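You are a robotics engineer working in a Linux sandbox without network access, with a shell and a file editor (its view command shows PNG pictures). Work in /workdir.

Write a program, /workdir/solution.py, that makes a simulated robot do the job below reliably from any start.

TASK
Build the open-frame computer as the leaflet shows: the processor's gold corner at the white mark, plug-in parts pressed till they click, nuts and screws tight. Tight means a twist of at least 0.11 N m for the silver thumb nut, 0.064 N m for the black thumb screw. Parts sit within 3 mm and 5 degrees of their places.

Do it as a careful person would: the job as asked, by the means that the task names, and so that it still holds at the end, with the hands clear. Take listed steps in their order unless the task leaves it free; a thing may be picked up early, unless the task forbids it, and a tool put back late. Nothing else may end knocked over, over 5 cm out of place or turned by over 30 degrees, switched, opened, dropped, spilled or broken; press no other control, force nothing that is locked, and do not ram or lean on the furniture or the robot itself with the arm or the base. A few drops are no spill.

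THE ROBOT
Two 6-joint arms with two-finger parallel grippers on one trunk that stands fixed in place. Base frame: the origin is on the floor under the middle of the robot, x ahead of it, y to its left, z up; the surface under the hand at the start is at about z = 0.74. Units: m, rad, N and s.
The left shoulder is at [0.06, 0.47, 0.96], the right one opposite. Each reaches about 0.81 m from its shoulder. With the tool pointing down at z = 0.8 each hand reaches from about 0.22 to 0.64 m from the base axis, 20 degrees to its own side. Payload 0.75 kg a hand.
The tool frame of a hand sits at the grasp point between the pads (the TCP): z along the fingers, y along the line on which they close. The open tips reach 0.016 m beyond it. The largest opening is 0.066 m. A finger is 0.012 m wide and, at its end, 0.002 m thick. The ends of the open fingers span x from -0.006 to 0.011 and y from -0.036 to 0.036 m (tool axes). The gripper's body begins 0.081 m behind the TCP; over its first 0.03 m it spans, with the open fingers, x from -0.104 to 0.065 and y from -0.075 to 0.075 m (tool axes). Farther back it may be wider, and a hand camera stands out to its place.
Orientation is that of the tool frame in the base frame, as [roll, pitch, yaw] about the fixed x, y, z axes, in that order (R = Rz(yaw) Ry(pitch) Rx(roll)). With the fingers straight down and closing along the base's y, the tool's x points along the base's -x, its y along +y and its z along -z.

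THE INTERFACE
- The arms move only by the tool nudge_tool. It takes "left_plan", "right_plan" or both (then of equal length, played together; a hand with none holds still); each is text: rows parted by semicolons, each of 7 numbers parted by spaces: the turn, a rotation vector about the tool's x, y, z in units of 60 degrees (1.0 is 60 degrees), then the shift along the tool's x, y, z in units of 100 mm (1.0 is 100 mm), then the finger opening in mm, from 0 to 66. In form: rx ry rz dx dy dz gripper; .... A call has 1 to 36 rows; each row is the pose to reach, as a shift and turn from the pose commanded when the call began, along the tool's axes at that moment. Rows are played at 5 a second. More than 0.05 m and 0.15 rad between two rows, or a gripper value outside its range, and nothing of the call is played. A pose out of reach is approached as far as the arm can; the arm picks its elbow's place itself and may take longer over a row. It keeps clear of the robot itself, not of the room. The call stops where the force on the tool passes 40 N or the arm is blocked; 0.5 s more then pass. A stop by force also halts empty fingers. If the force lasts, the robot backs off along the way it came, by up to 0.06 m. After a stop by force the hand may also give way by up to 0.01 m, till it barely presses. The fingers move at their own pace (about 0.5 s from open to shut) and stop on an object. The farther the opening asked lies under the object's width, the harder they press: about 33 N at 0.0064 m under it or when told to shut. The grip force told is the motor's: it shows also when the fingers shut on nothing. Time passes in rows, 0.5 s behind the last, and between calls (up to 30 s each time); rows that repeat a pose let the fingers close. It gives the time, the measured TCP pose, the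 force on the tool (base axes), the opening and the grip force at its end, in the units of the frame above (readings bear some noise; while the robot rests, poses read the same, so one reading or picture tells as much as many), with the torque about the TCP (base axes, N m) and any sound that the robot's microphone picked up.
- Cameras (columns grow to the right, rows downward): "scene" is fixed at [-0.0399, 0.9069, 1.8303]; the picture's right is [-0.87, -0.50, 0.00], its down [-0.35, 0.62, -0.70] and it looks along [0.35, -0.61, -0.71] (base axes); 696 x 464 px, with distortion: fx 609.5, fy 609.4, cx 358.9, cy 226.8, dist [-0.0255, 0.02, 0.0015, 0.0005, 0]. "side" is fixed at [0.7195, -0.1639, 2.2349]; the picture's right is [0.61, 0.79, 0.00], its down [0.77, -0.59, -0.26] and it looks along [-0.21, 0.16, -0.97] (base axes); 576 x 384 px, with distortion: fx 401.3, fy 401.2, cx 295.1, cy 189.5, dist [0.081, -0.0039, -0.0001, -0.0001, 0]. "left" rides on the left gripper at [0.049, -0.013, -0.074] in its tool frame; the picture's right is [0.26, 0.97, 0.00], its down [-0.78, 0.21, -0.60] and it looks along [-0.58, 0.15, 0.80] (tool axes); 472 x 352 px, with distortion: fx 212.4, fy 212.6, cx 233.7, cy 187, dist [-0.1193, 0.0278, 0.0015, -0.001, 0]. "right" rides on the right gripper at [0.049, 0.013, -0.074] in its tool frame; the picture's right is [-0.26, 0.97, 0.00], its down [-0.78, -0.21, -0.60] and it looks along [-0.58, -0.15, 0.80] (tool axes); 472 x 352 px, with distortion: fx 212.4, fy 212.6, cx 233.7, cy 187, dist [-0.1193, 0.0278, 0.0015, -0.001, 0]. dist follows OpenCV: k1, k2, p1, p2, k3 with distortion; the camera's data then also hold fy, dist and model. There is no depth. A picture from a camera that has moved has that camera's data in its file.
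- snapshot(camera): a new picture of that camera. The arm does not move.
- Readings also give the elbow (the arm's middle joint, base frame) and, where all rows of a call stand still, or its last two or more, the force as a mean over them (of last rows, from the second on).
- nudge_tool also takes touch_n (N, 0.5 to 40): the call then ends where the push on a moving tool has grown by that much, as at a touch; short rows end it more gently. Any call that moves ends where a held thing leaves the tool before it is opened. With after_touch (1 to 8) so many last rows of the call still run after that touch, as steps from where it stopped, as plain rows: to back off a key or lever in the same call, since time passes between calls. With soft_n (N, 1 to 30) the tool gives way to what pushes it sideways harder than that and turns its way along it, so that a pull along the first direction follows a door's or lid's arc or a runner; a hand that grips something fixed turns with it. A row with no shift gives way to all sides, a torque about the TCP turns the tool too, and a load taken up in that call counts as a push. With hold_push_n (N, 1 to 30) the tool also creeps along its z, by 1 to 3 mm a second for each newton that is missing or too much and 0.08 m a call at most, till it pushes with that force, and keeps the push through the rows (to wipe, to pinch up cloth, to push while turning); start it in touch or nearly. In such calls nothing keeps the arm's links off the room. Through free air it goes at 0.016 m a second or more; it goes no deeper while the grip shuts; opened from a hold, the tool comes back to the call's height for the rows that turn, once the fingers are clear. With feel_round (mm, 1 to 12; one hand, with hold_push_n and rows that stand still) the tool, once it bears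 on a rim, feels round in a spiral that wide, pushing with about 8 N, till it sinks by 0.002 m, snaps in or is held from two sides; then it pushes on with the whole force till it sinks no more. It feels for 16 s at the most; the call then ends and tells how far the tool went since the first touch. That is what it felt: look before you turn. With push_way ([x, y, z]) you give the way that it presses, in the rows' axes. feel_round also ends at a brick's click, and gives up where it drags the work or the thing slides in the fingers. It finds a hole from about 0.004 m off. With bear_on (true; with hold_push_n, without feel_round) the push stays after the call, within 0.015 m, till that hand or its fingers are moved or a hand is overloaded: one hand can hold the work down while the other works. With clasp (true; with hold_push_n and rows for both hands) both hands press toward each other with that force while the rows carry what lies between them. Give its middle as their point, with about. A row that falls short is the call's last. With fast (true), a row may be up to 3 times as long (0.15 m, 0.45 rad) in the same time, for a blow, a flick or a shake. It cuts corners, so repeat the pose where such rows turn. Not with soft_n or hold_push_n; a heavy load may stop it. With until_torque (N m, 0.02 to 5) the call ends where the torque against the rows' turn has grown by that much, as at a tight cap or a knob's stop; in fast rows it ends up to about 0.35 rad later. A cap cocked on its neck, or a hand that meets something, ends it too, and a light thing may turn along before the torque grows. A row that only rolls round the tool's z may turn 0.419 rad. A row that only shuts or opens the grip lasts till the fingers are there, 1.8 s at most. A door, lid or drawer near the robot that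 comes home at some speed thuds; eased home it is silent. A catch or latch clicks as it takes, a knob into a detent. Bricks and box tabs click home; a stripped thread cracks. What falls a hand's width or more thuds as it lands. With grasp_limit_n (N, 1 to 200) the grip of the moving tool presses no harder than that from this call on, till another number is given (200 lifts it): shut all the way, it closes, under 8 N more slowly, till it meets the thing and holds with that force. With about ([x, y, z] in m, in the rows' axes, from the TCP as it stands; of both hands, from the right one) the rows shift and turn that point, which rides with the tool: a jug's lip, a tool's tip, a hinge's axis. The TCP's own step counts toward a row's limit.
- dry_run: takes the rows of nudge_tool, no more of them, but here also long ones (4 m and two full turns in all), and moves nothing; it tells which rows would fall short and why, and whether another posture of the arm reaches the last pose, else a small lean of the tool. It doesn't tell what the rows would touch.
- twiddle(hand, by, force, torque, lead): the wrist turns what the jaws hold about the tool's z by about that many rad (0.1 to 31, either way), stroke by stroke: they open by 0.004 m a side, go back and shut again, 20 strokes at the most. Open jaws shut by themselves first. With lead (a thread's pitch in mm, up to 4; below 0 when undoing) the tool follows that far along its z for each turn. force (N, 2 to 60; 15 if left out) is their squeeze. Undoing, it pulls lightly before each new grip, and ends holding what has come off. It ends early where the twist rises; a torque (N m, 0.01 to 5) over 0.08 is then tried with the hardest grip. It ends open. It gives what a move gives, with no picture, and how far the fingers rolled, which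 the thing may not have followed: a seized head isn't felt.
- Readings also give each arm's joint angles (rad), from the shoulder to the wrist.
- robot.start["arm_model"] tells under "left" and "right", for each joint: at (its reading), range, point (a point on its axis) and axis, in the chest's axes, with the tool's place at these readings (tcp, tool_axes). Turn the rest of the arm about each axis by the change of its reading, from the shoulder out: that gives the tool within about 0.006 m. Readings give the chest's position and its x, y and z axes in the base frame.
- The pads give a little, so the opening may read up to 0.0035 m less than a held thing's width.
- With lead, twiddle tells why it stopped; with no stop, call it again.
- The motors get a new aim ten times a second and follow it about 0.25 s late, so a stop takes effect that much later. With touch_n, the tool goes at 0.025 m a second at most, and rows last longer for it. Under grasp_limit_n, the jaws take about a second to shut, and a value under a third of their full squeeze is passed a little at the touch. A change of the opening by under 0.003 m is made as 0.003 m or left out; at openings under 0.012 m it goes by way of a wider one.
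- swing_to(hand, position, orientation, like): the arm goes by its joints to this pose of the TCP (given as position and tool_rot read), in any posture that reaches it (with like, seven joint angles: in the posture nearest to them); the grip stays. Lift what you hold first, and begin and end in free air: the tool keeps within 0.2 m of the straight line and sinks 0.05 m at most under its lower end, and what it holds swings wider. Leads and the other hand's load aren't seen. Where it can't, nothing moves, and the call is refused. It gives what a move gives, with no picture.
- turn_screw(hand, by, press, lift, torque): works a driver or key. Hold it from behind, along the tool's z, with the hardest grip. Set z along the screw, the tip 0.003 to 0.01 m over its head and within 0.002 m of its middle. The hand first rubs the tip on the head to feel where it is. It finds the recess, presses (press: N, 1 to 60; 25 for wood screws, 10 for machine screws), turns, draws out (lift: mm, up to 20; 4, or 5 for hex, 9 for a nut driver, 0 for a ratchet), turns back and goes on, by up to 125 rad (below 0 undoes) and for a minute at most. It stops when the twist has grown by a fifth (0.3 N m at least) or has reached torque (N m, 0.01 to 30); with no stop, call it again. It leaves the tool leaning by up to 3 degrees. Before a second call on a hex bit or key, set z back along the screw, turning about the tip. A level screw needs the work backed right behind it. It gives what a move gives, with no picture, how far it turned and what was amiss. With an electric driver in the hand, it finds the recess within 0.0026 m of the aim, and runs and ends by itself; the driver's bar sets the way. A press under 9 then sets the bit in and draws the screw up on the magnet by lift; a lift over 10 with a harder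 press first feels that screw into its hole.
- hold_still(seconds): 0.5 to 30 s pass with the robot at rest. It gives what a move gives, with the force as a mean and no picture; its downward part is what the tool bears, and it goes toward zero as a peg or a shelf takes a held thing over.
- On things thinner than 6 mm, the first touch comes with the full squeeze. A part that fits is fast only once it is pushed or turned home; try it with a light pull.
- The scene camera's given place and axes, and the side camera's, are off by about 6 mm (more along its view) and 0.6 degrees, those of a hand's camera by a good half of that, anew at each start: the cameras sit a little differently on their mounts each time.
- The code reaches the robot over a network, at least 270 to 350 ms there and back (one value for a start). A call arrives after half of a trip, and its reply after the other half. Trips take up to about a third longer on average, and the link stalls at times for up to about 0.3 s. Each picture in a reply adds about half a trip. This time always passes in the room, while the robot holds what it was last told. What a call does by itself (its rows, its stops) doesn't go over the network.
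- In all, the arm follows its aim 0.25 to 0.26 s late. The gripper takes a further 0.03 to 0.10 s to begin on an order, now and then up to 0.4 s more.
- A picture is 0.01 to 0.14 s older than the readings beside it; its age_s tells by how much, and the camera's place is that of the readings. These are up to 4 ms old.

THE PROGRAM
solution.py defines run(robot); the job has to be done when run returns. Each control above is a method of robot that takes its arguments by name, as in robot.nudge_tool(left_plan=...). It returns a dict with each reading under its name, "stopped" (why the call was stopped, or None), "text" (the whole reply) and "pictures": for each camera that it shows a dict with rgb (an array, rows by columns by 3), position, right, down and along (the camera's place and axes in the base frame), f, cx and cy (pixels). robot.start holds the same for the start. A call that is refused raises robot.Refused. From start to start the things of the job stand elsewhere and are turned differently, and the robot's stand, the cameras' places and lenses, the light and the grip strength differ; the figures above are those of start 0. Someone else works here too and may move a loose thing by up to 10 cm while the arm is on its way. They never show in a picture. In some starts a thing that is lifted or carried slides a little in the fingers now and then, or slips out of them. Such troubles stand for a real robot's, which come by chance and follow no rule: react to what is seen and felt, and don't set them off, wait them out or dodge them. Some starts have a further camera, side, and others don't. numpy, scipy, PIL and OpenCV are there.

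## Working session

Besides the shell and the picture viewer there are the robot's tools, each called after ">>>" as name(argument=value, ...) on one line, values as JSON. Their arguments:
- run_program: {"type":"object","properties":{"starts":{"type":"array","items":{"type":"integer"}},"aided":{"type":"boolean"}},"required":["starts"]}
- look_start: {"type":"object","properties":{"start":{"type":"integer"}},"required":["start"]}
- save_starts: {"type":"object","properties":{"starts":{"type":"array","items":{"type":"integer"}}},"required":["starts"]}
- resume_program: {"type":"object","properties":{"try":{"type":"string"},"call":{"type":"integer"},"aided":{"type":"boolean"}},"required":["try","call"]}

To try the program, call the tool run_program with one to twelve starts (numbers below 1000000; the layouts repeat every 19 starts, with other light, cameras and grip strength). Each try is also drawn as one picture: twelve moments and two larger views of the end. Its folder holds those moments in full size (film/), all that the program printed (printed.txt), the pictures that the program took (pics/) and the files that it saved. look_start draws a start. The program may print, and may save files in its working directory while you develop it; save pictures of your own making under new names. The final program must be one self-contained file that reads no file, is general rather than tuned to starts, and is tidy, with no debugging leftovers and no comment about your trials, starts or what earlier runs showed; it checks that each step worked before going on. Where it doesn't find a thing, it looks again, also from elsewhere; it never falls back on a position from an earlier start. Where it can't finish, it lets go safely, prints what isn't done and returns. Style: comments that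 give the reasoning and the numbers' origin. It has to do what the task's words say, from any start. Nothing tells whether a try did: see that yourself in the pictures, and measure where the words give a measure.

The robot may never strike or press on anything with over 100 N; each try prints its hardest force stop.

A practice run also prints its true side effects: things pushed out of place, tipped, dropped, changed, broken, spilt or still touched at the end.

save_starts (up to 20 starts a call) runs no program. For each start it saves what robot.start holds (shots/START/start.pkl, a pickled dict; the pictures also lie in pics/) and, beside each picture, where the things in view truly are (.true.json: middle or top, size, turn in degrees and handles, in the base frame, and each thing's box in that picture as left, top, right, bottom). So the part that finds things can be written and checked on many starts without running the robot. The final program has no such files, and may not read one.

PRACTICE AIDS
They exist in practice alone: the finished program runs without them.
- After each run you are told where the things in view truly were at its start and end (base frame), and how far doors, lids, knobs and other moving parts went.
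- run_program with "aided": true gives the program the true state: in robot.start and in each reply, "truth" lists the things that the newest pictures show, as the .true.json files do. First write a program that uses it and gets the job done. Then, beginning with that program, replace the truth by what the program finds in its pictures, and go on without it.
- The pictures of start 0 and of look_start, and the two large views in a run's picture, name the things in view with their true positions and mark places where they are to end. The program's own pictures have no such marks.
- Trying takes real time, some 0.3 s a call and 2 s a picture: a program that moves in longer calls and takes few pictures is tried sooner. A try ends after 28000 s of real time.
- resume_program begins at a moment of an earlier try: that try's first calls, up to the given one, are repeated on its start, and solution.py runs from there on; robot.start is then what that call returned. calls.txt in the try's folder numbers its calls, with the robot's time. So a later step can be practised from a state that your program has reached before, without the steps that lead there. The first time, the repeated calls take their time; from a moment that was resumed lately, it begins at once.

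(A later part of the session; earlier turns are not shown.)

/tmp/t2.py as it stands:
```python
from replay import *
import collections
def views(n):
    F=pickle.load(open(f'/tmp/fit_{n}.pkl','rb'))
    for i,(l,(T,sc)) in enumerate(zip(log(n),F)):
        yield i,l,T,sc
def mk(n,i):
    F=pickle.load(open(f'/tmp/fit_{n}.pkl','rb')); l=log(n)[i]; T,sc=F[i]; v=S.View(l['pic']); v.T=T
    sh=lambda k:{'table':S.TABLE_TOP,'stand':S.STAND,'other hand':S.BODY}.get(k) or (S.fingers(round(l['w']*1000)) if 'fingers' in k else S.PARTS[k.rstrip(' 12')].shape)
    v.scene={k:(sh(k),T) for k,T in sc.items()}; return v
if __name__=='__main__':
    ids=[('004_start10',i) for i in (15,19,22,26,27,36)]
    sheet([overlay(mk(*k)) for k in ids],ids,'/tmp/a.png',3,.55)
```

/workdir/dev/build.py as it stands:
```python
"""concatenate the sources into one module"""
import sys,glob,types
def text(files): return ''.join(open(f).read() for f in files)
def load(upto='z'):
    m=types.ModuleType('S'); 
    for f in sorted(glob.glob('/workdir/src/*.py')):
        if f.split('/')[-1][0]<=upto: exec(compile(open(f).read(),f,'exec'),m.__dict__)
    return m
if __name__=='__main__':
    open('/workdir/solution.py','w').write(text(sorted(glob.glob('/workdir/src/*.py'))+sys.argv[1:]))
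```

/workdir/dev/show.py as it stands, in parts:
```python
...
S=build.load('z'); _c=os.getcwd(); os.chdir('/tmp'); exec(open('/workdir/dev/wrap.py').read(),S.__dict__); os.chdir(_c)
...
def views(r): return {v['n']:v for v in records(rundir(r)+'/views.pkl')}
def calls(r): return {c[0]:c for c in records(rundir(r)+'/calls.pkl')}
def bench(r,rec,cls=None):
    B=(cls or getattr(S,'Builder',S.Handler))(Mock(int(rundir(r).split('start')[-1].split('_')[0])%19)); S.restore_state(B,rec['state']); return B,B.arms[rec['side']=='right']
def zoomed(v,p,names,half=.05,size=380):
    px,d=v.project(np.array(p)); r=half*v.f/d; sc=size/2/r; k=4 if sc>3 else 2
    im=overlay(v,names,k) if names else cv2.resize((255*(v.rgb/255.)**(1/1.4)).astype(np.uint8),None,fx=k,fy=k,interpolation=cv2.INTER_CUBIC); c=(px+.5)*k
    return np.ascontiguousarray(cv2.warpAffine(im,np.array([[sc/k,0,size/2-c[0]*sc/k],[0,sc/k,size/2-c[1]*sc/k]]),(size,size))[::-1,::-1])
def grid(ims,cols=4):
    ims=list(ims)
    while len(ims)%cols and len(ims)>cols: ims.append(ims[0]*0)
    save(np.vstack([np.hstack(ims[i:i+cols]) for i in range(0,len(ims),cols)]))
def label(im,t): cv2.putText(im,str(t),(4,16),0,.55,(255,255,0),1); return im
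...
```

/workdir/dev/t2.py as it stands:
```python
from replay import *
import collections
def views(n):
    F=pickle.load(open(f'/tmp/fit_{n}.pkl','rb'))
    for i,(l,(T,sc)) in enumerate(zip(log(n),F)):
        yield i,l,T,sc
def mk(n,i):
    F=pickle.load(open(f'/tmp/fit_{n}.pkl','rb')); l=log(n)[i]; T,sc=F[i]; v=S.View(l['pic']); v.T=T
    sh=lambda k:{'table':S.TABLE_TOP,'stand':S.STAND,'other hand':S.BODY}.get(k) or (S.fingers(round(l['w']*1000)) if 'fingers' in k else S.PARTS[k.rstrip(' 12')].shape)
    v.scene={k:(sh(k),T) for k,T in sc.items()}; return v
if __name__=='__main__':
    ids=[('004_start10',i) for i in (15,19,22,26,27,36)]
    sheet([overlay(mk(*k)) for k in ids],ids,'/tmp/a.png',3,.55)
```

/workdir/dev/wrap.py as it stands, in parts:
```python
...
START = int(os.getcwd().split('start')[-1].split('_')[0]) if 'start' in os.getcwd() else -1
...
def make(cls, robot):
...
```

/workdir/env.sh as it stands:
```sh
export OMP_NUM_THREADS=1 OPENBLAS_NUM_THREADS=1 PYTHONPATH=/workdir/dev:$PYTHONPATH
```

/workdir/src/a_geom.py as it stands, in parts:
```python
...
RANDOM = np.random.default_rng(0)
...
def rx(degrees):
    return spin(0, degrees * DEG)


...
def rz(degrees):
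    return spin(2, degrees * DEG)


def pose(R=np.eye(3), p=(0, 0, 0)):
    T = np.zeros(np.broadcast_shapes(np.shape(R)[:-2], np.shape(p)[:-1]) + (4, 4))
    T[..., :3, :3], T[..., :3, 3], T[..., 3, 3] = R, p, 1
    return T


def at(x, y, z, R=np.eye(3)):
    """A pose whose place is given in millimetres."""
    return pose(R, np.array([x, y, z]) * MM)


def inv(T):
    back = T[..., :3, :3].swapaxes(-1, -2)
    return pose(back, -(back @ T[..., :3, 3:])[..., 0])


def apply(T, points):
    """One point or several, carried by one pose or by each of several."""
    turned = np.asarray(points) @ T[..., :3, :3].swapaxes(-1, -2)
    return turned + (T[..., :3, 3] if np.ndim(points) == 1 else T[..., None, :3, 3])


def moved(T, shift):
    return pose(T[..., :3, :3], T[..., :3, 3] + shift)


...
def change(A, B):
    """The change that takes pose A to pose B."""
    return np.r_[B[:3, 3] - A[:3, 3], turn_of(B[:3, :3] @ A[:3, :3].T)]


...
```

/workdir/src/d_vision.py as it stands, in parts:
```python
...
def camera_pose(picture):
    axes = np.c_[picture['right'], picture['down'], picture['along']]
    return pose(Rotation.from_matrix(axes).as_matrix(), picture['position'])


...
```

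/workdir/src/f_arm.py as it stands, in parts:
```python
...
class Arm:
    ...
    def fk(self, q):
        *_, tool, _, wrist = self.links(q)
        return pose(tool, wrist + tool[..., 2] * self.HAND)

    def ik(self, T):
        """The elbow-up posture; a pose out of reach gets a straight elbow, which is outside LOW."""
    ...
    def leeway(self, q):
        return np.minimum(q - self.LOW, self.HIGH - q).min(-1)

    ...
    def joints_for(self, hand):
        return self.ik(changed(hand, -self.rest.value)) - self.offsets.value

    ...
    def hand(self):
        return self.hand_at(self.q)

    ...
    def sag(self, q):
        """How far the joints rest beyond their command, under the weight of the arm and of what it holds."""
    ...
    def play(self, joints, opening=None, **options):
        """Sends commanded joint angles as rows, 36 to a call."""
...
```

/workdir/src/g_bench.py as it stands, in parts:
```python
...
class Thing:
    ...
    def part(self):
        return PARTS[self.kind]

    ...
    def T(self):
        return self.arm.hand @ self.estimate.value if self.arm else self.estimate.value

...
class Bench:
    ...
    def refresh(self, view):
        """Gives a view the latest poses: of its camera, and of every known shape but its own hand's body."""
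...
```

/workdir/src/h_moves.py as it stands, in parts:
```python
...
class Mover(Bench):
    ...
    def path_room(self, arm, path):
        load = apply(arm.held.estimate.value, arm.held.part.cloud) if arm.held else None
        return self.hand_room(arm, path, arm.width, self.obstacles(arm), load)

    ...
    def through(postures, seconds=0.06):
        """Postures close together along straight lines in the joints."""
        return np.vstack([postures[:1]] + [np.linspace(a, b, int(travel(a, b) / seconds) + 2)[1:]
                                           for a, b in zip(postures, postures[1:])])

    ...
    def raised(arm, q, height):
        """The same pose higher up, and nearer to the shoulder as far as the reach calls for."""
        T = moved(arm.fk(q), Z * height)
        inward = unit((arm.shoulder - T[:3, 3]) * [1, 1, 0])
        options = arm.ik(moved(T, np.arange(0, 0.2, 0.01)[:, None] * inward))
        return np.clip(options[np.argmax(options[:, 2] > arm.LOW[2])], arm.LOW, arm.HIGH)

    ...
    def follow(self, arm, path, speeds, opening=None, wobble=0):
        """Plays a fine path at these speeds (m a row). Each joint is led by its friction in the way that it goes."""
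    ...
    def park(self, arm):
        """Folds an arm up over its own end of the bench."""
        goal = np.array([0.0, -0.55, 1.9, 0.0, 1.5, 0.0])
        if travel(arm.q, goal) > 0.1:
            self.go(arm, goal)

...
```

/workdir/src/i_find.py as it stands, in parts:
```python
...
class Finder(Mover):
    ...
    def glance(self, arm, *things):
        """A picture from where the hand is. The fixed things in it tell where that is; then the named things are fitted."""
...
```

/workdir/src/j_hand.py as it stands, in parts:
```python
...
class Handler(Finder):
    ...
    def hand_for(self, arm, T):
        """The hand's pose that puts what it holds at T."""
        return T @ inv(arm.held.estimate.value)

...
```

View /workdir/start0/pics/000_scene.png

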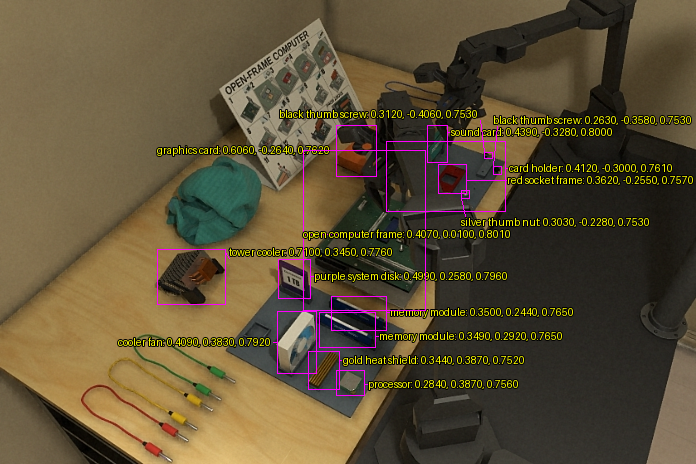

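```bash
cd /workdir; cat runs/012_start0/log.txt | cut -c1-220 | tail -70; ls runs/012_start0; cat dev/replay.py dev/mock.py dev/refit.py
```

```text
29 123 seek screw 2 0 0.299 0.17 0 [0.309 -0.232 0.755] [0.933 0.101 -0.346]
31 131 seek screw 2 1 0.407 0.368 0 [0.318 -0.405 0.754] [0.98 0.191 -0.052]
33 137 seek screw 2 2 0.349 0.339 1 [0.318 -0.405 0.755] [0.98 0.073 -0.184]
35 145 seek screw 2 3 0.357 0.328 2 [0.318 -0.404 0.754] [0.955 -0.28 -0.102]
37 151 seek screw 2 4 0.387 0.313 3 [0.319 -0.406 0.753] [1 -0.007 0.002]
37 151 seek nut 1 0 0.486 0.474 0 [0.293 -0.177 0.75] [0.047 0.216 0.975]
39 162 seek nut 1 1 0.497 0.419 0 [0.308 -0.224 0.757] [0.963 0.059 0.262]
41 167 seek nut 1 2 0.73 0.383 1 [0.309 -0.227 0.755] [0.002 -0.223 -0.975]
41 167 seek nut 2 0 0.342 0.207 0 [0.293 -0.176 0.755] [0.93 -0.095 0.356]
43 174 seek nut 2 1 0.505 0.232 1 [0.293 -0.173 0.751] [-0.347 0.131 0.929]
44 179 MARK surveyed
44 179 LEG processor left 2.42 0.06 [-0.002 -0.002 -1] [-1 -0.027 0.002]
47 190 before 0.409
49 193 settle [-0.5 -0.8 1.4] [0.273 -0.541 0.074] [[0.5 165.9]]
51 196 settle [0.7 -2 0.9] [-0.129 -0.511 -0.34] [[0.5 165.9]]
53 199 settle [-0.168 0.835 0.658] [0.141 -0.271 -0.046] [[0.4 169.8]]
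54 202 shut 0.0388 0.04
56 203 lifted 0.0388 0.425 [0.4 -0.2 -1.3 0.8 0.5 -0.3]
58 209 over [-4.3 -3.6 28.6 -0.6 1 -0.3] [-4.2 5.6 -1.7] 38.8
60 212 settle [-0.6 0.7 -1.3] [0.675 0.182 0.134] [[0.4 140]]
62 216 settle [0.44 -0.429 -0.849] [0.331 -0.115 0.091] [[0.5 131.5]]
64 219 settle [-0.49 0.224 0.189] [0.165 -0.042 0.096] [[0.4 142.2]]
64 219 hover [0.5 -0.3 6.6 -0.2 0 -0.1] [5 -8.7 -1.6] 38.8
65 222 down [-0.1 -0 4.4 -0 -0.1 0] [-6 9.9 0.4] 38.8
66 224 push 3 [-0 -0.7 2.6 -0.1 -0.1 0.1] [0.4 0.3 5.3] 38.8
67 226 push 6 [0.1 -0.7 2.4 -0.3 -0.1 0.1] [5.3 -7.6 11.1] 38.8
68 226 seen [-0.5 -0.8 2.8 -0.4 -0.1 0] [5.3 -7.6 11.1] 38.8
69 229 relaxed [-0.9 -1.1 4.1 -0.1 -0.1 0] [-1.1 1.6 -0.2] 38.8
72 233 after 0.62 [-1.3 -0.4 3.5 -0.4 0.9 -0] [3.8 -5.9 -0.9] 49.8
73 235 MARK processor
73 235 LEG socket frame right 1.15 0.064 [-0.006 -0.136 -0.991] [-0.015 0.991 -0.136]
76 244 before 0.487
78 248 settle [0.747 0.524 0.817] [0.075 -0.417 -0.126] [[0.5 309.6]]
80 251 settle [-0.043 -0.042 -0.551] [-0.073 -0.145 -0.129] [[0.4 338.1]]
81 253 shut 0.053 0.054
83 255 lifted 0.053 0.578 [-0 0.2 1.1 -0.1 -0.8 -0.1]
86 266 over [1.4 0.4 35.5 0.5 0.3 -0.1] [-1.3 -3.3 -2.6] 53
88 269 settle [-2.8 -0.1 -2.5] [-0.42 0.201 0.155] [[0.6 282.2]]
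90 273 settle [1.3 -0.2 1.1] [0.152 -0.462 0.027] [[0.4 282.1]]
92 276 settle [0.5 0.9 3.4] [0.501 -0.22 -0.037] [[0.4 282.1]]
94 279 settle [0.8 0 2.3] [0.181 -0.077 -0.063] [[0.4 281.1]]
94 279 hover [-0.8 -0.1 14.7 -0.2 0.1 0.1] [0.1 1.8 -2.3] 53
95 283 down [3.4 4.8 13.6 1.2 -0.8 0.1] [-0.7 -0.8 3.7] 53
96 285 push 3 [3.6 4.8 13.5 1.3 -0.7 0] [1.3 0.7 10.6] 53
97 287 push 6 [3.7 4.7 13.4 1.3 -0.9 0] [-2.5 -4.1 14.9] 53
98 287 seen [3.3 5 13.5 0.8 -0.9 0] [-2.5 -4.1 14.9] 53
99 290 relaxed [3 5.4 13.7 0.9 -0.9 0] [2.4 3 -2.8] 53
102 294 after 0.21 [4.1 4.5 13.7 -1.2 -0.5 -0.6] [3.7 4.9 -0.2] 64
103 296 MARK socket frame
103 296 LEG heat shield left 4.27 0.036 [-0.005 0.005 -1] [-0.022 1 0.005]
106 306 before 0.33
108 310 settle [1.1 -1.5 -1.3] [-0.404 -0.807 0.128] [[0.3 256.4]]
110 313 settle [-0.793 -0.512 0.933] [-0.058 -0.371 0.232] [[0.4 353]]
112 316 settle [0.38 0.091 -0.624] [0.013 -0.149 0.026] [[0.3 275.1]]
113 319 shut 0.0213 0.022
115 321 lifted 0.0213 0.439 [-0.5 0.4 1.6 -1.3 0.6 -0.4]
115 321 Traceback (most recent call last):
  File "solution.py", line 1701, in run
    install(B, name, force); B.mark(name)
    ~~~~~~~^^^^^^^^^^^^^^^^
  File "solution.py", line 1686, in install
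    B.go(arm, arm.joints_for(want(entry + 25))); B.glance(arm, th); rel('over')
    ~~~~^^^^^^^^^^^^^^^^^^^^^^^^^^^^^^^^^^^^^^^
  File "solution.py", line 1264, in go
    path = self.through(self.route(arm, goal))
                        ~~~~~~~~~~^^^^^^^^^^^
  File "solution.py", line 1243, in route
    raise Trouble('no free way for the arm')
<run_path>.Trouble: no free way for the arm

calls.pkl
calls.txt
film
film.png
log.txt
pics
printed.txt
solution.py
views.pkl
import sys,time,pickle,glob,json; sys.path.insert(0,'/workdir/dev')
import build,numpy as np,cv2
from crop import log,save,sheet
S=build.load('y'); np.set_printoptions(precision=2,suppress=True,linewidth=170)
NAMES={'open computer frame':'frame','memory holder':'left tray','card holder':'right tray','red socket frame':'socket frame','silver thumb nut':'nut','gold heat shield':'heat shield','memory module':'memory','tower cooler':'cooler','cooler fan':'fan','black thumb screw':'screw','purple system disk':'disk'}
def truth(s):
    th={}
    for f in sorted(glob.glob(f'/workdir/shots/{s%19}/pics/*.true.json')):
        for t in json.load(open(f))['things']: th[(t['name'],tuple(t['centre']))]=t
    out={}
    for (n,c),t in sorted(th.items()):
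        k=NAMES.get(n,n); sh=S.PARTS[k].shape; R=S.rz(t['yaw']+90)@S.ry(-t['tilt'])
        if k in('nut','screw','memory'): k+=' 2' if k+' 1' in out else ' 1'
        out[k]=S.pose(R,np.array(c)-R@sh.centre)
        if 'tray' in k or k=='frame': out[k][2,3]=.74
    return out
class Fake:
    def __init__(s,n): s.start=pickle.load(open(f'/workdir/shots/{n}/start.pkl','rb'))
def reply(l):
    return {l['side']+'_tool_rot':S.Rotation.from_matrix(l['T'][:3,:3]).as_euler('xyz'),l['side']+'_position':l['T'][:3,3],l['side']+'_width':l['w']}
def overlay(v,names=None,sc=2,gam=1.4):
    im=(255*(v.rgb/255.)**(1/gam)).astype(np.uint8); im=cv2.resize(im,None,fx=sc,fy=sc,interpolation=cv2.INTER_CUBIC)
    for n in names or [n for n in v.scene if n not in('table','stand','other hand')]:
        e=S.Edges(v,n,v.scene[n][1],.5,3000)
        if e.count==0: continue
        t,su=e.targets(np.zeros(e.count),1.)
        for p,ok in zip(e.pixels,su/e.weight):
            x,y=((p+.5)*sc-.5).round().astype(int); im[y:y+2,x:x+2]=(0,255,255) if ok>.25 else (255,0,255)
    return im
from replay import *
class Mock:
    """ideal kinematic robot"""
    def __init__(s,n):
        s.start=pickle.load(open(f'/workdir/shots/{n}/start.pkl','rb')); s.o=dict(s.start); s.rows=0; s.calls=0; s.pics=0
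        s.cmd={k:S.pose(S.Rotation.from_euler('xyz',s.o[k+'_tool_rot']).as_matrix(),s.o[k+'_position']) for k in('left','right')}
    def nudge_tool(s,**kw):
        for k in('left','right'):
            if k+'_plan' in kw:
                R=np.array([[float(x) for x in r.split()] for r in kw[k+'_plan'].split(';')]); T=S.pose(S.turn(R[:,:3]*np.pi/3),R[:,3:6]/10)
                A=np.concatenate([[np.eye(4)],T]); D=S.inv(A[:-1])@A[1:]
                a,b=np.linalg.norm(D[:,:3,3],axis=1).max(),np.linalg.norm(S.turn_of(D[:,:3,:3]),axis=1).max()
                assert kw.get('fast') or (a<.05 and b<.15),(a,b)
                s.cmd[k]=s.cmd[k]@T[-1]; s.o=dict(s.o); s.o[k+'_position']=s.cmd[k][:3,3]; s.o[k+'_tool_rot']=S.Rotation.from_matrix(s.cmd[k][:3,:3]).as_euler('xyz'); s.o[k+'_width']=R[-1,6]/1000
                s.rows+=len(R); s.calls+=1; s.o['t']+=len(R)*.2+.85
        return s.o
    def snapshot(s,camera): s.pics+=1; return s.start
import sys
import fitm, t2
from t2 import *
fitm.S=S
def refit(model,name,maxd=.2,least=60,cov=S.spread(4,4),show=12,sc=4,size=440,runs=['004_start10','005_start4','005_start13','005_start9'],most=16):
    pm=fitm.PM(model); V=[]
    for n in runs:
        F=pickle.load(open(f'/tmp/fit_{n}.pkl','rb'))
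        for i,(T,sc_) in enumerate(F):
            for k in sc_:
                if k.rstrip(' 12')!=name: continue
                p=S.apply(S.inv(T)@sc_[k],pm.shape.centre)
                if not(0<p[2]<maxd) or abs(p[0]/p[2])>1 or abs(p[1]/p[2])>.8: continue
                v=mk(n,i); v.scene['it']=(pm.shape,v.scene.pop(k)[1]); v.id=(n,i)
                e=S.Edges(v,'it',v.scene['it'][1],.5)
                if e.count>=least: v.n=e.count; V.append(v)
    V=sorted(V,key=lambda v:-v.n)[:most]
    for v in V: fitm.wide_fit(v,'it',pm.shape,v.scene['it'][1],cov,3)
    fitm.bundle(pm,V,'it',cov=cov,sd=1.5)
    fitm.crops_of(V[:show],'it',sc,size,4,f'/tmp/{model}.png'); return pm,V
```

```bash
cd /workdir; . ./env.sh; cat > /tmp/d1.py <<'E'
from show import *
for r,name,seat in (('12_0','heat shield',S.at(53,0,21.3+28)),('12_1','socket frame',S.at(0,0,23.8+38))):
    V=views(r); n=max(V); B,arm=bench(r,V[n]); th=B.things[name]; fr=B.things['frame']
    for like in th.part.likes:
        goal=arm.joints_for(B.hand_for(arm,fr.T@seat@like))
        print(r,n,arm.side,arm.q,goal,arm.leeway(goal))
        if arm.leeway(goal)<0: continue
        er=B.path_room(arm,np.array([arm.q,goal])); print(er*1e3)
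        for a,b in ((0,0),(.07,.07),(.12,.12),(.2,.2)):
            way=[arm.q,B.raised(arm,arm.q,a),B.raised(arm,goal,b),goal]; p=B.through(way,.2); print((B.path_room(arm,p)*1e3).round())
    print(B.floor, [a.hand[:3,3] for a in B.arms])
E
python3 /tmp/d1.py; tail -22 runs/012_start2/log.txt | cut -c1-200; cat dev/fitm.py
```

```text
12_0 115 left [-0.31  0.21  2.35  0.02  0.52  1.2 ] [-0.97  1.09  0.59  0.01  1.4   0.55] 0.05594852106976855
[ 9.15 10.29]
[ 9.  9. -7. -7. -3. -1. -4. -1. 14. 15. 16. 17. 17. 14. 15. 22. 10. 10.]
[ 9. 11. 20. 22. 14.  7.  9. 15. 20. 22. 22. 22. 22. 22. 22. 22. 22. 22. 22. 10.]
[ 9. 12. 22. 22. 22. 22. 22. 22. 22. 22. 22. 22. 22. 22. 22. 22. 22. 22. 22. 22. 10.]
[ 9.  9. 17. 22. 22. 22. 22. 22. 22. 22. 22. 22. 22. 22. 22. 22. 22. 22. 22. 22. 22. 22. 10.]
12_0 115 left [-0.31  0.21  2.35  0.02  0.52  1.2 ] [-0.96  1.06  0.65  0.01  1.37 -2.59] 0.08653510834328548
[ 9.15 10.31]
[ 9.  9. -5. -7. -6. -7. -6. -2. -2. -2. -2. -4. -5.  2. 17. 14. 15. 16. 12. 12. 13. 13. 14. 14. 15. 15. 19. 15. 10. 10.]
[ 9. 11. 20. 22. 22.  8.  5.  7.  8.  9. 10. 16. 18. 20. 21. 22. 22. 22. 22. 22. 22. 22. 22. 22. 22. 22. 22. 22. 22. 22. 22. 22. 10.]
[ 9. 12. 22. 22. 22. 22. 22. 22. 22. 22. 22. 22. 22. 22. 22. 22. 22. 22. 22. 22. 22. 22. 22. 22. 22. 22. 22. 22. 22. 22. 22. 22. 22. 10.]
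[ 9.  9. 17. 22. 22. 22. 22. 22. 22. 22. 22. 22. 22. 22. 22. 22. 22. 22. 22. 22. 22. 22. 22. 22. 22. 22. 22. 22. 22. 22. 22. 22. 22. 22. 22. 22. 22. 10.]
0.74 [array([0.34, 0.39, 0.79]), array([ 0.31, -0.48,  1.13])]
12_1 97 right [ 0.31  0.32  2.15  0.02  0.69 -1.24] [ 0.87  0.58  1.56  0.01  1.03 -0.76] 0.5694738786078898
[ 6.36 22.  ]
[ 6.  6. -2. -2. -6. -5.  2. 12. 22. 22.]
[ 6.  0. 17. 21.  3.  0.  2. 13. 22. 22. 22. 22.]
[ 6.  0. 22. 22. 22. 22. 22. 22. 22. 22. 22. 22. 22. 22.]
[ 6. -0. 21. 22. 22. 22. 22. 22. 22. 22. 22. 22. 22. 22. 22. 22. 22.]
12_1 97 right [ 0.31  0.32  2.15  0.02  0.69 -1.24] [0.86 0.57 1.57 0.02 1.02 2.37] 0.576135264142966
[ 6.36 22.  ]
[  6.   6.   6.   7.   1.  -1.  -6. -10. -11.  -9.  -7.  -6.  -3.  -4.  -3.  -4.  -4.  -4.  -4.  -2.   4.   7.  10.  12.  13.  14.  15.  22.  22.]
[ 6.  0. 17. 18. 19. 20. 21. 21. 13.  6. -1. -4. -5. -5. -4. -3. -2. -1.  0.  1.  2.  3.  7. 14. 22. 22. 22. 22. 22. 22. 22.]
[ 6.  0. 22. 22. 22. 22. 22. 22. 22. 22. 22. 22. 22. 22. 22. 22. 22. 22. 22. 22. 22. 22. 22. 22. 22. 22. 22. 22. 22. 22. 22. 22. 22.]
[ 6. -0. 21. 22. 22. 22. 22. 22. 22. 22. 22. 22. 22. 22. 22. 22. 22. 22. 22. 22. 22. 22. 22. 22. 22. 22. 22. 22. 22. 22. 22. 22. 22. 22. 22. 22.]
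0.74 [array([0.3 , 0.46, 1.13]), array([ 0.38, -0.36,  0.79])]
12 35 seek graphics card 0 0.597 0.337 0 [0.583 -0.348 0.764] [0.998 -0.06 -0.022]
14 51 seek graphics card 1 0.553 0.342 1 [0.584 -0.348 0.765] [0.999 -0.038 -0.037]
14 51 seek fan 0 0.611 0.584 0 [0.603 0.301 0.789] [0.005 -0.043 0.999]
15 64 Traceback (most recent call last):
  File "solution.py", line 1699, in run
    if not B.label: B.survey(); B.mark('surveyed')
                    ~~~~~~~~^^
  File "solution.py", line 1489, in survey
    self.seek(thing, self.home_region(thing), views[arm])
    ~~~~~~~~~^^^^^^^^^^^^^^^^^^^^^^^^^^^^^^^^^^^^^^^^^^^^
  File "solution.py", line 1446, in seek
    views.append(self.look(middle, distance, points=points[points[:, 2] > middle[2]], earlier=near, skip=thing))
                 ~~~~~~~~~^^^^^^^^^^^^^^^^^^^^^^^^^^^^^^^^^^^^^^^^^^^^^^^^^^^^^^^^^^^^^^^^^^^^^^^^^^^^^^^^^^^^^
  File "solution.py", line 1421, in look
    raise Trouble('no place to look from')
<run_path>.Trouble: no place to look from

import sys,re,time; sys.path.insert(0,'/workdir/dev')
from crop import log,save,sheet
import build,numpy as np,cv2,pickle
S=build.load('d'); np.set_printoptions(precision=2,suppress=True,linewidth=170)
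class PM:
    def __init__(s,name):
        s.name=name; t=open(f'/workdir/dev/m/{name}.txt').read()
        s.parts=re.split(r'~(-?\d+\.?\d*)',t); s.p=np.array([float(x) for x in s.parts[1::2]]); s.p0=s.p.copy(); s.shape=S.Shape(s.solids(s.p))
    def text(s,p,fmt='%r',sd=None):
        o=list(s.parts); o[1::2]=[fmt%float(x)+('?' if sd is not None and sd[i]>.5 else '') for i,x in enumerate(p)]; return ''.join(o)
    def solids(s,p,**kw):
        t=s.text(p); body,_,defs=t.partition('#'); env=dict(S.__dict__); env.update(W=66.); env.update(kw); exec(defs.strip(),env); return eval(body,env)
    def dverts(s,**kw):
        V=lambda p: np.vstack([a for a,_ in s.solids(p,**kw)])*1e-3
        v0=V(s.p); return np.stack([(V(s.p+np.eye(len(s.p))[i]*.01)-v0)/.01 for i in range(len(s.p))],-1)
    def store(s): open(f'/workdir/dev/m/{s.name}.txt','w').write(s.text(s.p,'~%.1f'))
def overlay(v,names=None,sc=2,gam=1.4,fits=None):
    im=(255*(v.rgb/255.)**(1/gam)).astype(np.uint8); im=cv2.resize(im,None,fx=sc,fy=sc,interpolation=cv2.INTER_CUBIC)
    for n in names or v.scene:
        e=S.Edges(v,n,v.scene[n][1],.5,3000)
        if e.count==0: continue
        t,su=e.targets(np.zeros(e.count),1.)
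        for p,ok in zip(e.pixels,su/e.weight):
            x,y=((p+.5)*sc-.5).round().astype(int); im[y:y+2,x:x+2]=(0,255,255) if ok>.25 else (255,0,255)
    return im
def around(v,name,im,sc,size):
    sh,T=v.scene[name]; c=(v.project(S.apply(T,sh.centre))[0]*sc).astype(int); h=size//2
    im=np.pad(im,((size,size),(size,size),(0,0))); c=np.clip(c,0,np.array(im.shape[1::-1])-2*size)+size
    return im[c[1]-h:c[1]+h,c[0]-h:c[0]+h]
def bundle(pm,views,name,rounds=(1,1,.7,.5,.5),sd=2.,cov=None,shape_kw=None,quiet=False):
    cov=S.spread(5,3) if cov is None else cov
    groups={}
    for i,v in enumerate(views): groups.setdefault(getattr(v,'group',i),[]).append(v)
    for step in rounds:
        n=len(pm.p); H=np.eye(n)/sd**2; g=(pm.p0-pm.p)/sd**2; back=[]; q=[]; dV=pm.dverts(); cache={}
        def shape(v):
            if not shape_kw: return pm.shape
            k=str(shape_kw(v))
            if k not in cache: cache[k]=S.Shape(pm.solids(pm.p,**shape_kw(v)))
            return cache[k]
        for G in groups.values():
            T=G[0].scene[name][1]; T0=getattr(G[0],'T0',T); A=np.linalg.inv(cov); b=-A@S.change(T0,T); B=np.zeros((6,n))
            for v in G:
                sh=shape(v); v.scene[name]=(sh,T); e=S.Edges(v,name,T,step,1500)
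                if e.count<8: continue
                t,w=e.targets(np.zeros(e.count),2.2*step); v.q=w.sum()/e.weight.sum(); q.append(v.q); w=w/1.6**2
                en=sh.edge_ends[e.index]; a=sh.edge_share[e.index][:,None,None]
                Js=np.einsum('nd,ndp->np',e.pull@T[:3,:3],dV[en[:,0]]*(1-a)+dV[en[:,1]]*a)
                A=A+(e.J.T*w)@e.J; B+=(e.J.T*w)@Js; b=b+(e.J.T*w)@t; H+=(Js.T*w)@Js; g+=(Js.T*w)@t
            Ai=np.linalg.inv(A); H-=B.T@Ai@B; g-=B.T@Ai@b; back.append((Ai,B,b))
        dp=np.linalg.solve(H,g); pm.p=pm.p+dp; pm.shape=S.Shape(pm.solids(pm.p)); cache={}
        for G,k in zip(groups.values(),back):
            T=S.changed(G[0].scene[name][1],k[0]@(k[2]-k[1]@dp))
            for v in G: v.scene[name]=(shape(v),T)
        print('s',step,'q %.3f'%np.mean(q),'dp %.2f'%np.abs(dp).max(),end=' | ')
    print()
    if not quiet: print(pm.text(pm.p,'%.1f',np.sqrt(np.diag(np.linalg.inv(H)))))
def XN(side):
    sg=-1 if side=='left' else 1
    return S.pose(S.Rotation.from_matrix(np.c_[[-.2553*sg,.9668,0],[-.776,-.2052*sg,-.5966],[-.577,-.152*sg,.8024]]).as_matrix(),[.0487,.0127*sg,-.0737])
TABLE=S.Shape(S.box('wood',(210,950),(-800,800),(700,740)))
FING=PM('finger'); HS={}
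def hand_shape(w):
    w=int(round(w*1000))
    if w not in HS: HS[w]=S.Shape(FING.solids(FING.p,W=w))
    return HS[w]
XC={}
def xcal(n,side):
    if (n,side) not in XC:
        cov=S.lever(-XN(side)[:3,3])@S.spread(3.,.3)@S.lever(-XN(side)[:3,3]).T; R=[]
        for l in [l for l in log(n) if l['side']==side and l['w']>.06][:6]:
            v=S.View(l['pic']); v.T=XN(side); v.scene={'hand':(hand_shape(l['w']),np.eye(4))}
            S.SHINY[0]=False; f=S.Fit(v,'hand',np.eye(4),cov); S.SHINY[0]=True; R.append(S.change(np.eye(4),f.T))
        XC[n,side]=S.inv(S.changed(np.eye(4),np.median(R,0)))@XN(side)
    return XC[n,side]
def mkview(n,i):
    l=log(n)[i]; v=S.View(l['pic']); v.T=l['T']@xcal(n,l['side']); v.l=l; v.id=(n,i)
    v.scene={'table':(TABLE,np.eye(4)),'hand':(hand_shape(l['w']),l['T'])}
    return v
def wide_fit(v,name,sh,T,cov,tries=6):
    v.scene[name]=(sh,T); best=None; rng=np.random.default_rng(0)
    for k in range(tries):
        T1=T if k==0 else S.changed(T,np.linalg.cholesky(cov)@rng.normal(size=6))
        f=S.Fit(v,name,T1,cov)
        if best is None or f.quality>best.quality: best=f
    v.scene[name]=(sh,best.T); v.T0=T; v.q=best.quality; return best
def camcov(v,T,s=4,a=2.5):
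    A=S.lever(T[:3,3]-v.l['T'][:3,3]); return A@S.spread(s,a)@A.T
def truths(n,name):
    out={}
    for l in log(n):
        for t in (l['truth'] if isinstance(l['truth'],list) else (l['truth'] or {}).get('things',[])):
            if t['name']==name: out[tuple(np.round(t['centre'],2))]=t
    return list(out.values())
def crops_of(V,name,sc=3,size=520,cols=4,out='/tmp/a.png'):
    sheet([around(v,name,overlay(v,[name],sc),sc,size) for v in V],['%s %d %.2f'%(v.id[0][9:],v.id[1],getattr(v,'q',0)) for v in V],out,cols,1)
```

```bash
cd /workdir; . ./env.sh; sed -n '1,4p;42,47p;70,76p' runs/012_start0/calls.txt | cut -c1-150; ls dev/m; cat dev/m/proc* dev/m/cpu* 2>/dev/null; cat dev/t2.py; python3 dev/show.py 12_0:47,49,53,56,58,64,68,72+12_1:53,57,61,66 processor,frame 38 raw
```

```text
1 3.4 s nudge_tool
2 5.7 s nudge_tool
3 6.0 s snapshot
4 17.4 s nudge_tool
42 174.2 s nudge_tool
43 174.5 s snapshot
44 178.8 s nudge_tool
45 183.1 s nudge_tool
46 189.5 s nudge_tool
47 189.8 s snapshot
70 230.6 s nudge_tool
71 232.7 s nudge_tool
72 233.0 s snapshot
73 234.7 s nudge_tool
74 239.7 s nudge_tool
75 244.2 s nudge_tool
76 244.6 s snapshot
cooler.txt
cpu.txt
fan.txt
finger.txt
frame.txt
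gpu.txt
ltray.txt
nut.txt
ram.txt
red.txt
rtray.txt
screw.txt
shield.txt
sound.txt
box('board', 20, 20, (0, ZB)) + prism('metal', [(L, L), (L, -L), (-L, -L), (-L, L - C), (-L + C, L)], (2, 5)) + prism('gold', [(-G, G), (-G, H), (-H, G)], (1, ZB + 0.1))
#
L, C, ZB, G, H = ~17.0, ~6.0, ~2.3, ~19.8, ~8.0
from replay import *
import collections
def views(n):
    F=pickle.load(open(f'/tmp/fit_{n}.pkl','rb'))
    for i,(l,(T,sc)) in enumerate(zip(log(n),F)):
        yield i,l,T,sc
def mk(n,i):
    F=pickle.load(open(f'/tmp/fit_{n}.pkl','rb')); l=log(n)[i]; T,sc=F[i]; v=S.View(l['pic']); v.T=T
    sh=lambda k:{'table':S.TABLE_TOP,'stand':S.STAND,'other hand':S.BODY}.get(k) or (S.fingers(round(l['w']*1000)) if 'fingers' in k else S.PARTS[k.rstrip(' 12')].shape)
    v.scene={k:(sh(k),T) for k,T in sc.items()}; return v
if __name__=='__main__':
    ids=[('004_start10',i) for i in (15,19,22,26,27,36)]
    sheet([overlay(mk(*k)) for k in ids],ids,'/tmp/a.png',3,.55)
```

View /tmp/a.png

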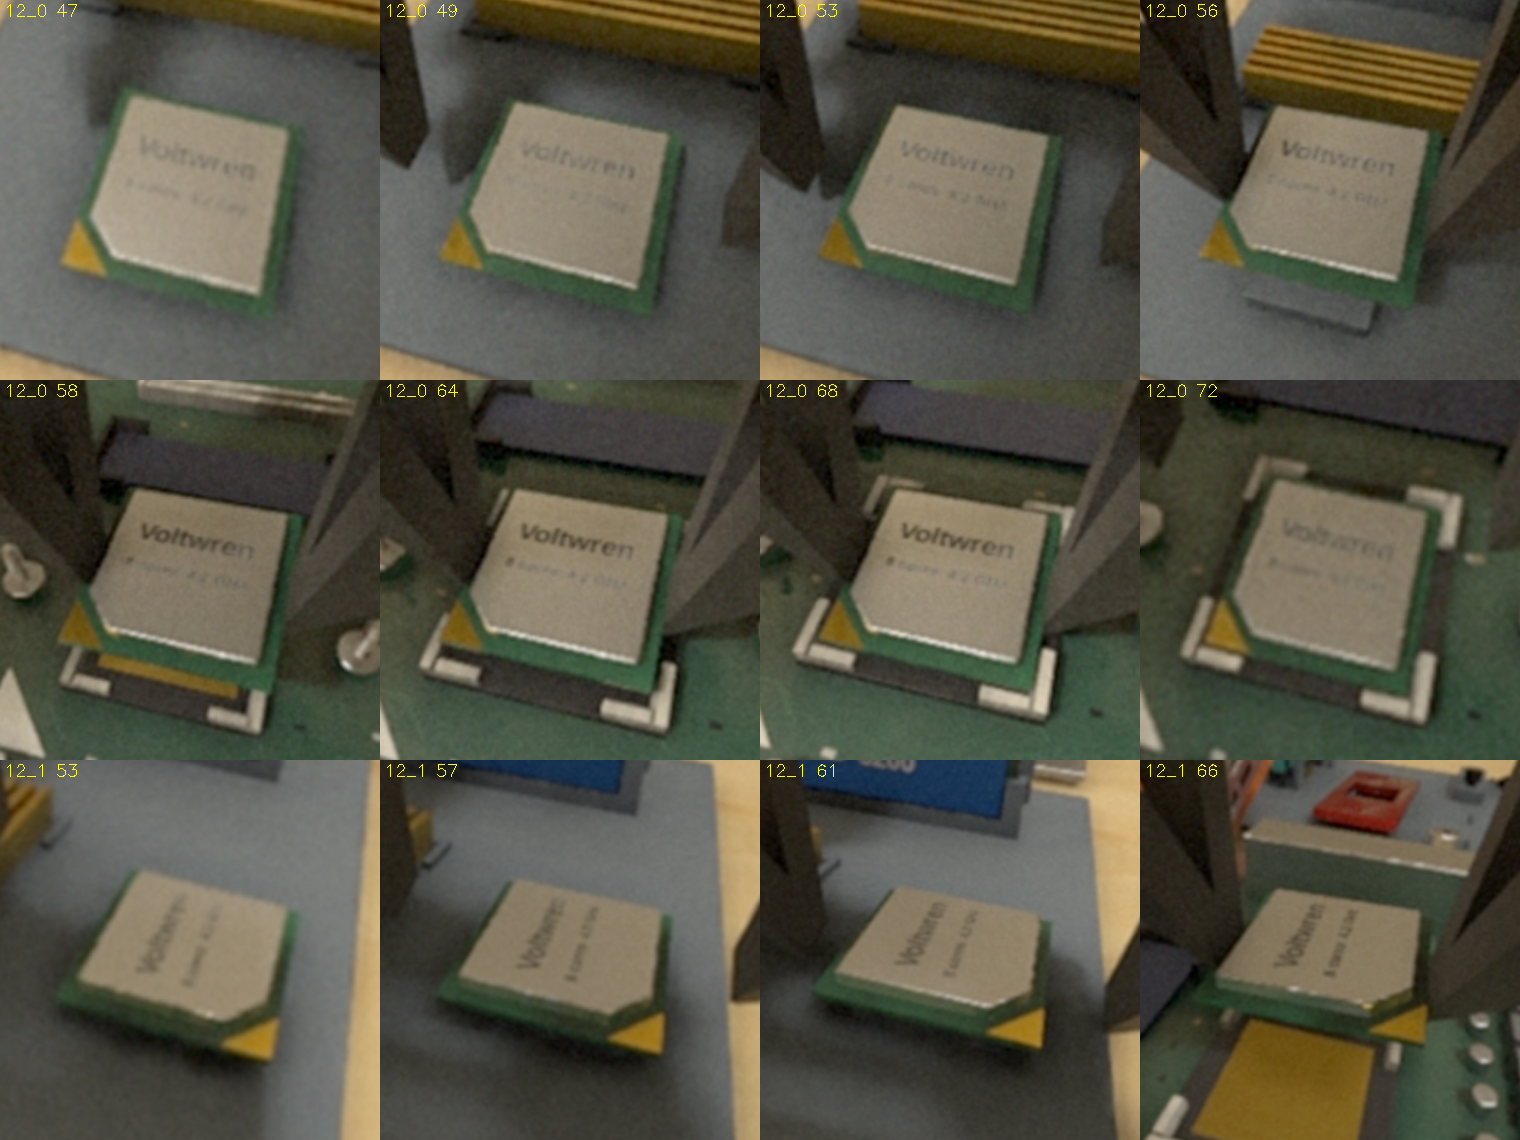

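```bash
cd /workdir; . ./env.sh; cat > /tmp/d2.py <<'E'
from show import *
ims=[]
for r in ('12_0','12_1','12_14'):
    V=views(r); C=calls(r); tr={}
    for n,c in C.items():
        for t in c[3].get('truth') or []:
            if 'thumb' in t['name']: tr[(t['name'],tuple(np.round(t['centre'],2)))]=t
    for t in tr.values():
        c=np.array(t['centre']); L=[]
        for n,rec in V.items():
            if n>50: continue
            T=S.camera_pose(rec['pic']); p=S.apply(S.inv(T),c)
            if 0<p[2]<.17 and abs(p[0]/p[2])<.8 and -.7<p[1]/p[2]<.1: L.append((p[2],n))
        for d,n in sorted(L)[:2]:
            B,arm=bench(r,V[n]); B.robot.snapshot=lambda camera:{'pictures':{camera:V[n]['pic']}}
            v=B.refresh(B.glance(arm)); ims.append(label(zoomed(v,c,[],.02,250),f"{r} {n} {t['name'][-5:]} {t['tilt']}"))
grid(ims[:24],6)
E
python3 /tmp/d2.py
```

```text
(no output)
```

View /tmp/a.png

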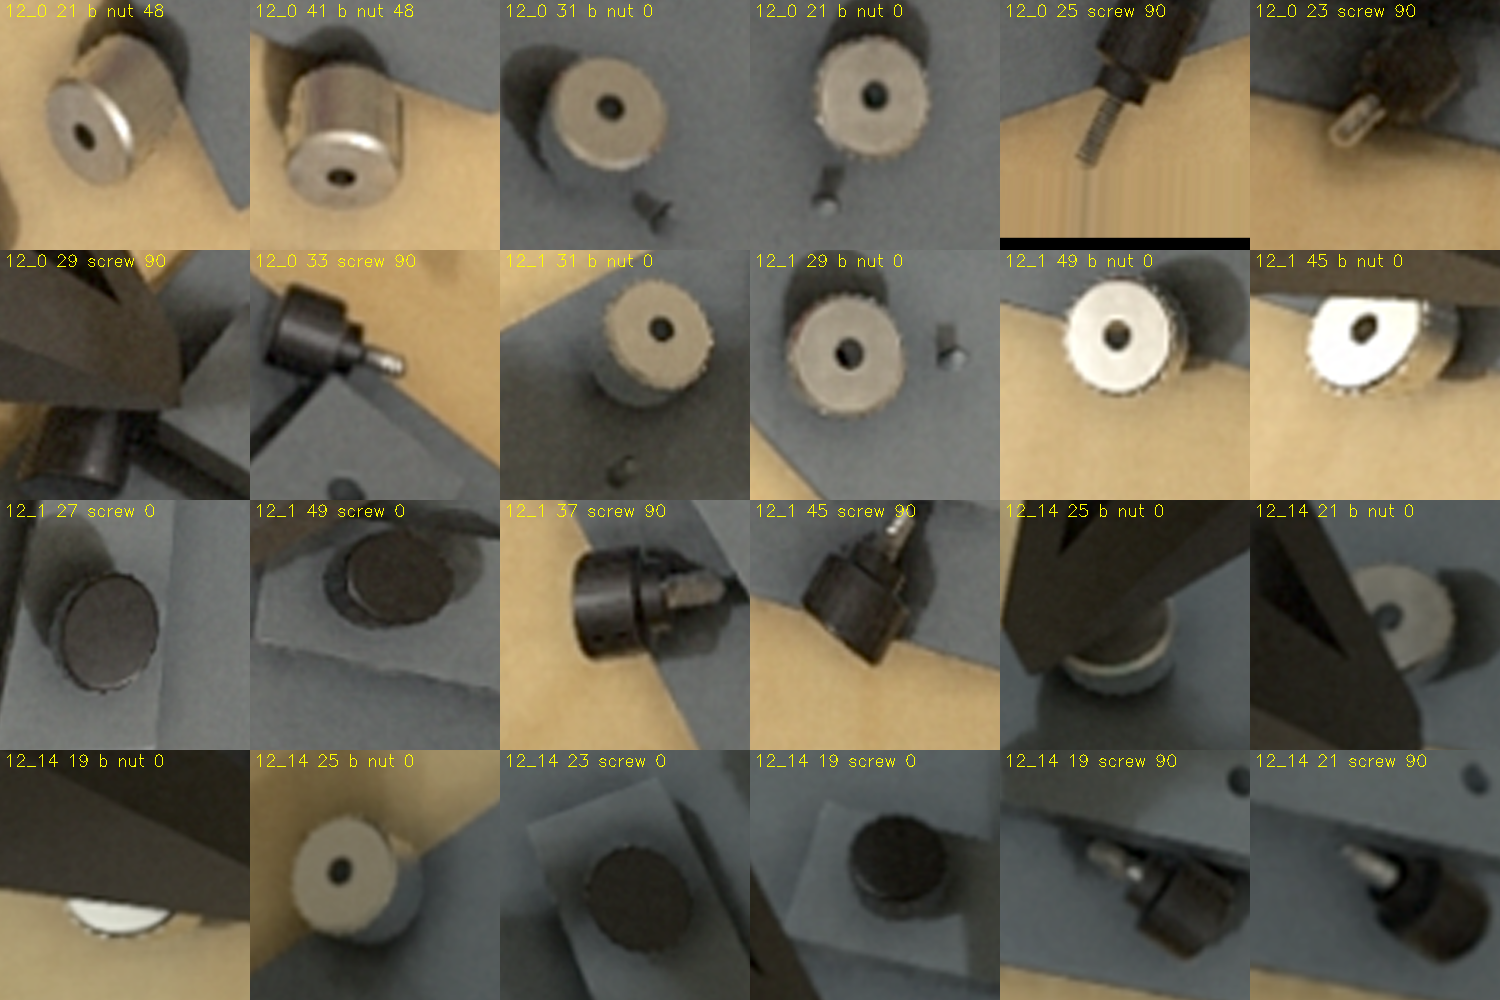

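```bash
cd /workdir; . ./env.sh; cat > dev/x3.py <<'E'
def run(robot):
    B = make(Handler, robot); arm = B.arms[0]; B.park(B.arms[1])
    p = {0: (0.41, 0.02, 0.93), 1: (0.33, 0.3, 0.92)}[START]
    q0 = arm.ik(pose(rz(20) @ rx(180) @ rz(180), p)); B.follow(arm, B.through([arm.q, q0]), 0.03)
    alt = lambda a: np.array(a) * (-1) ** np.arange(len(a))
    P = dict(A=alt([1.6, 1.6, 1.33, 1.07, .8, .53, .27]), B=alt(np.linspace(2.4, .9, 8)), C=alt(np.linspace(3.2, .9, 14)),
             D=np.repeat(alt(np.linspace(1.5, .6, 6)), 2), E=alt(np.linspace(1.8, .8, 12)), F=alt(np.linspace(2.4, 1.2, 4)))
    out = {k: [] for k in P}
    for rep in range(8):
        for k, w in P.items():
            q = arm.ik(moved(arm.fk(q0), RANDOM.normal(size=3) * 0.004))
            arm.play(q - arm.sag(q) + arm.FRICTION * np.r_[w, 0][:, None])
            out[k].append(np.r_[(arm.q - q) * 1e3, change(arm.fk(q), arm.fk(arm.q))[:3] * 1e3])
    for k in P: print(k, np.round(np.mean(out[k], 0), 1), np.round(np.std(out[k], 0), 1))
E
python3 dev/build.py dev/wrap.py dev/x3.py
```

```text
(no output)
```

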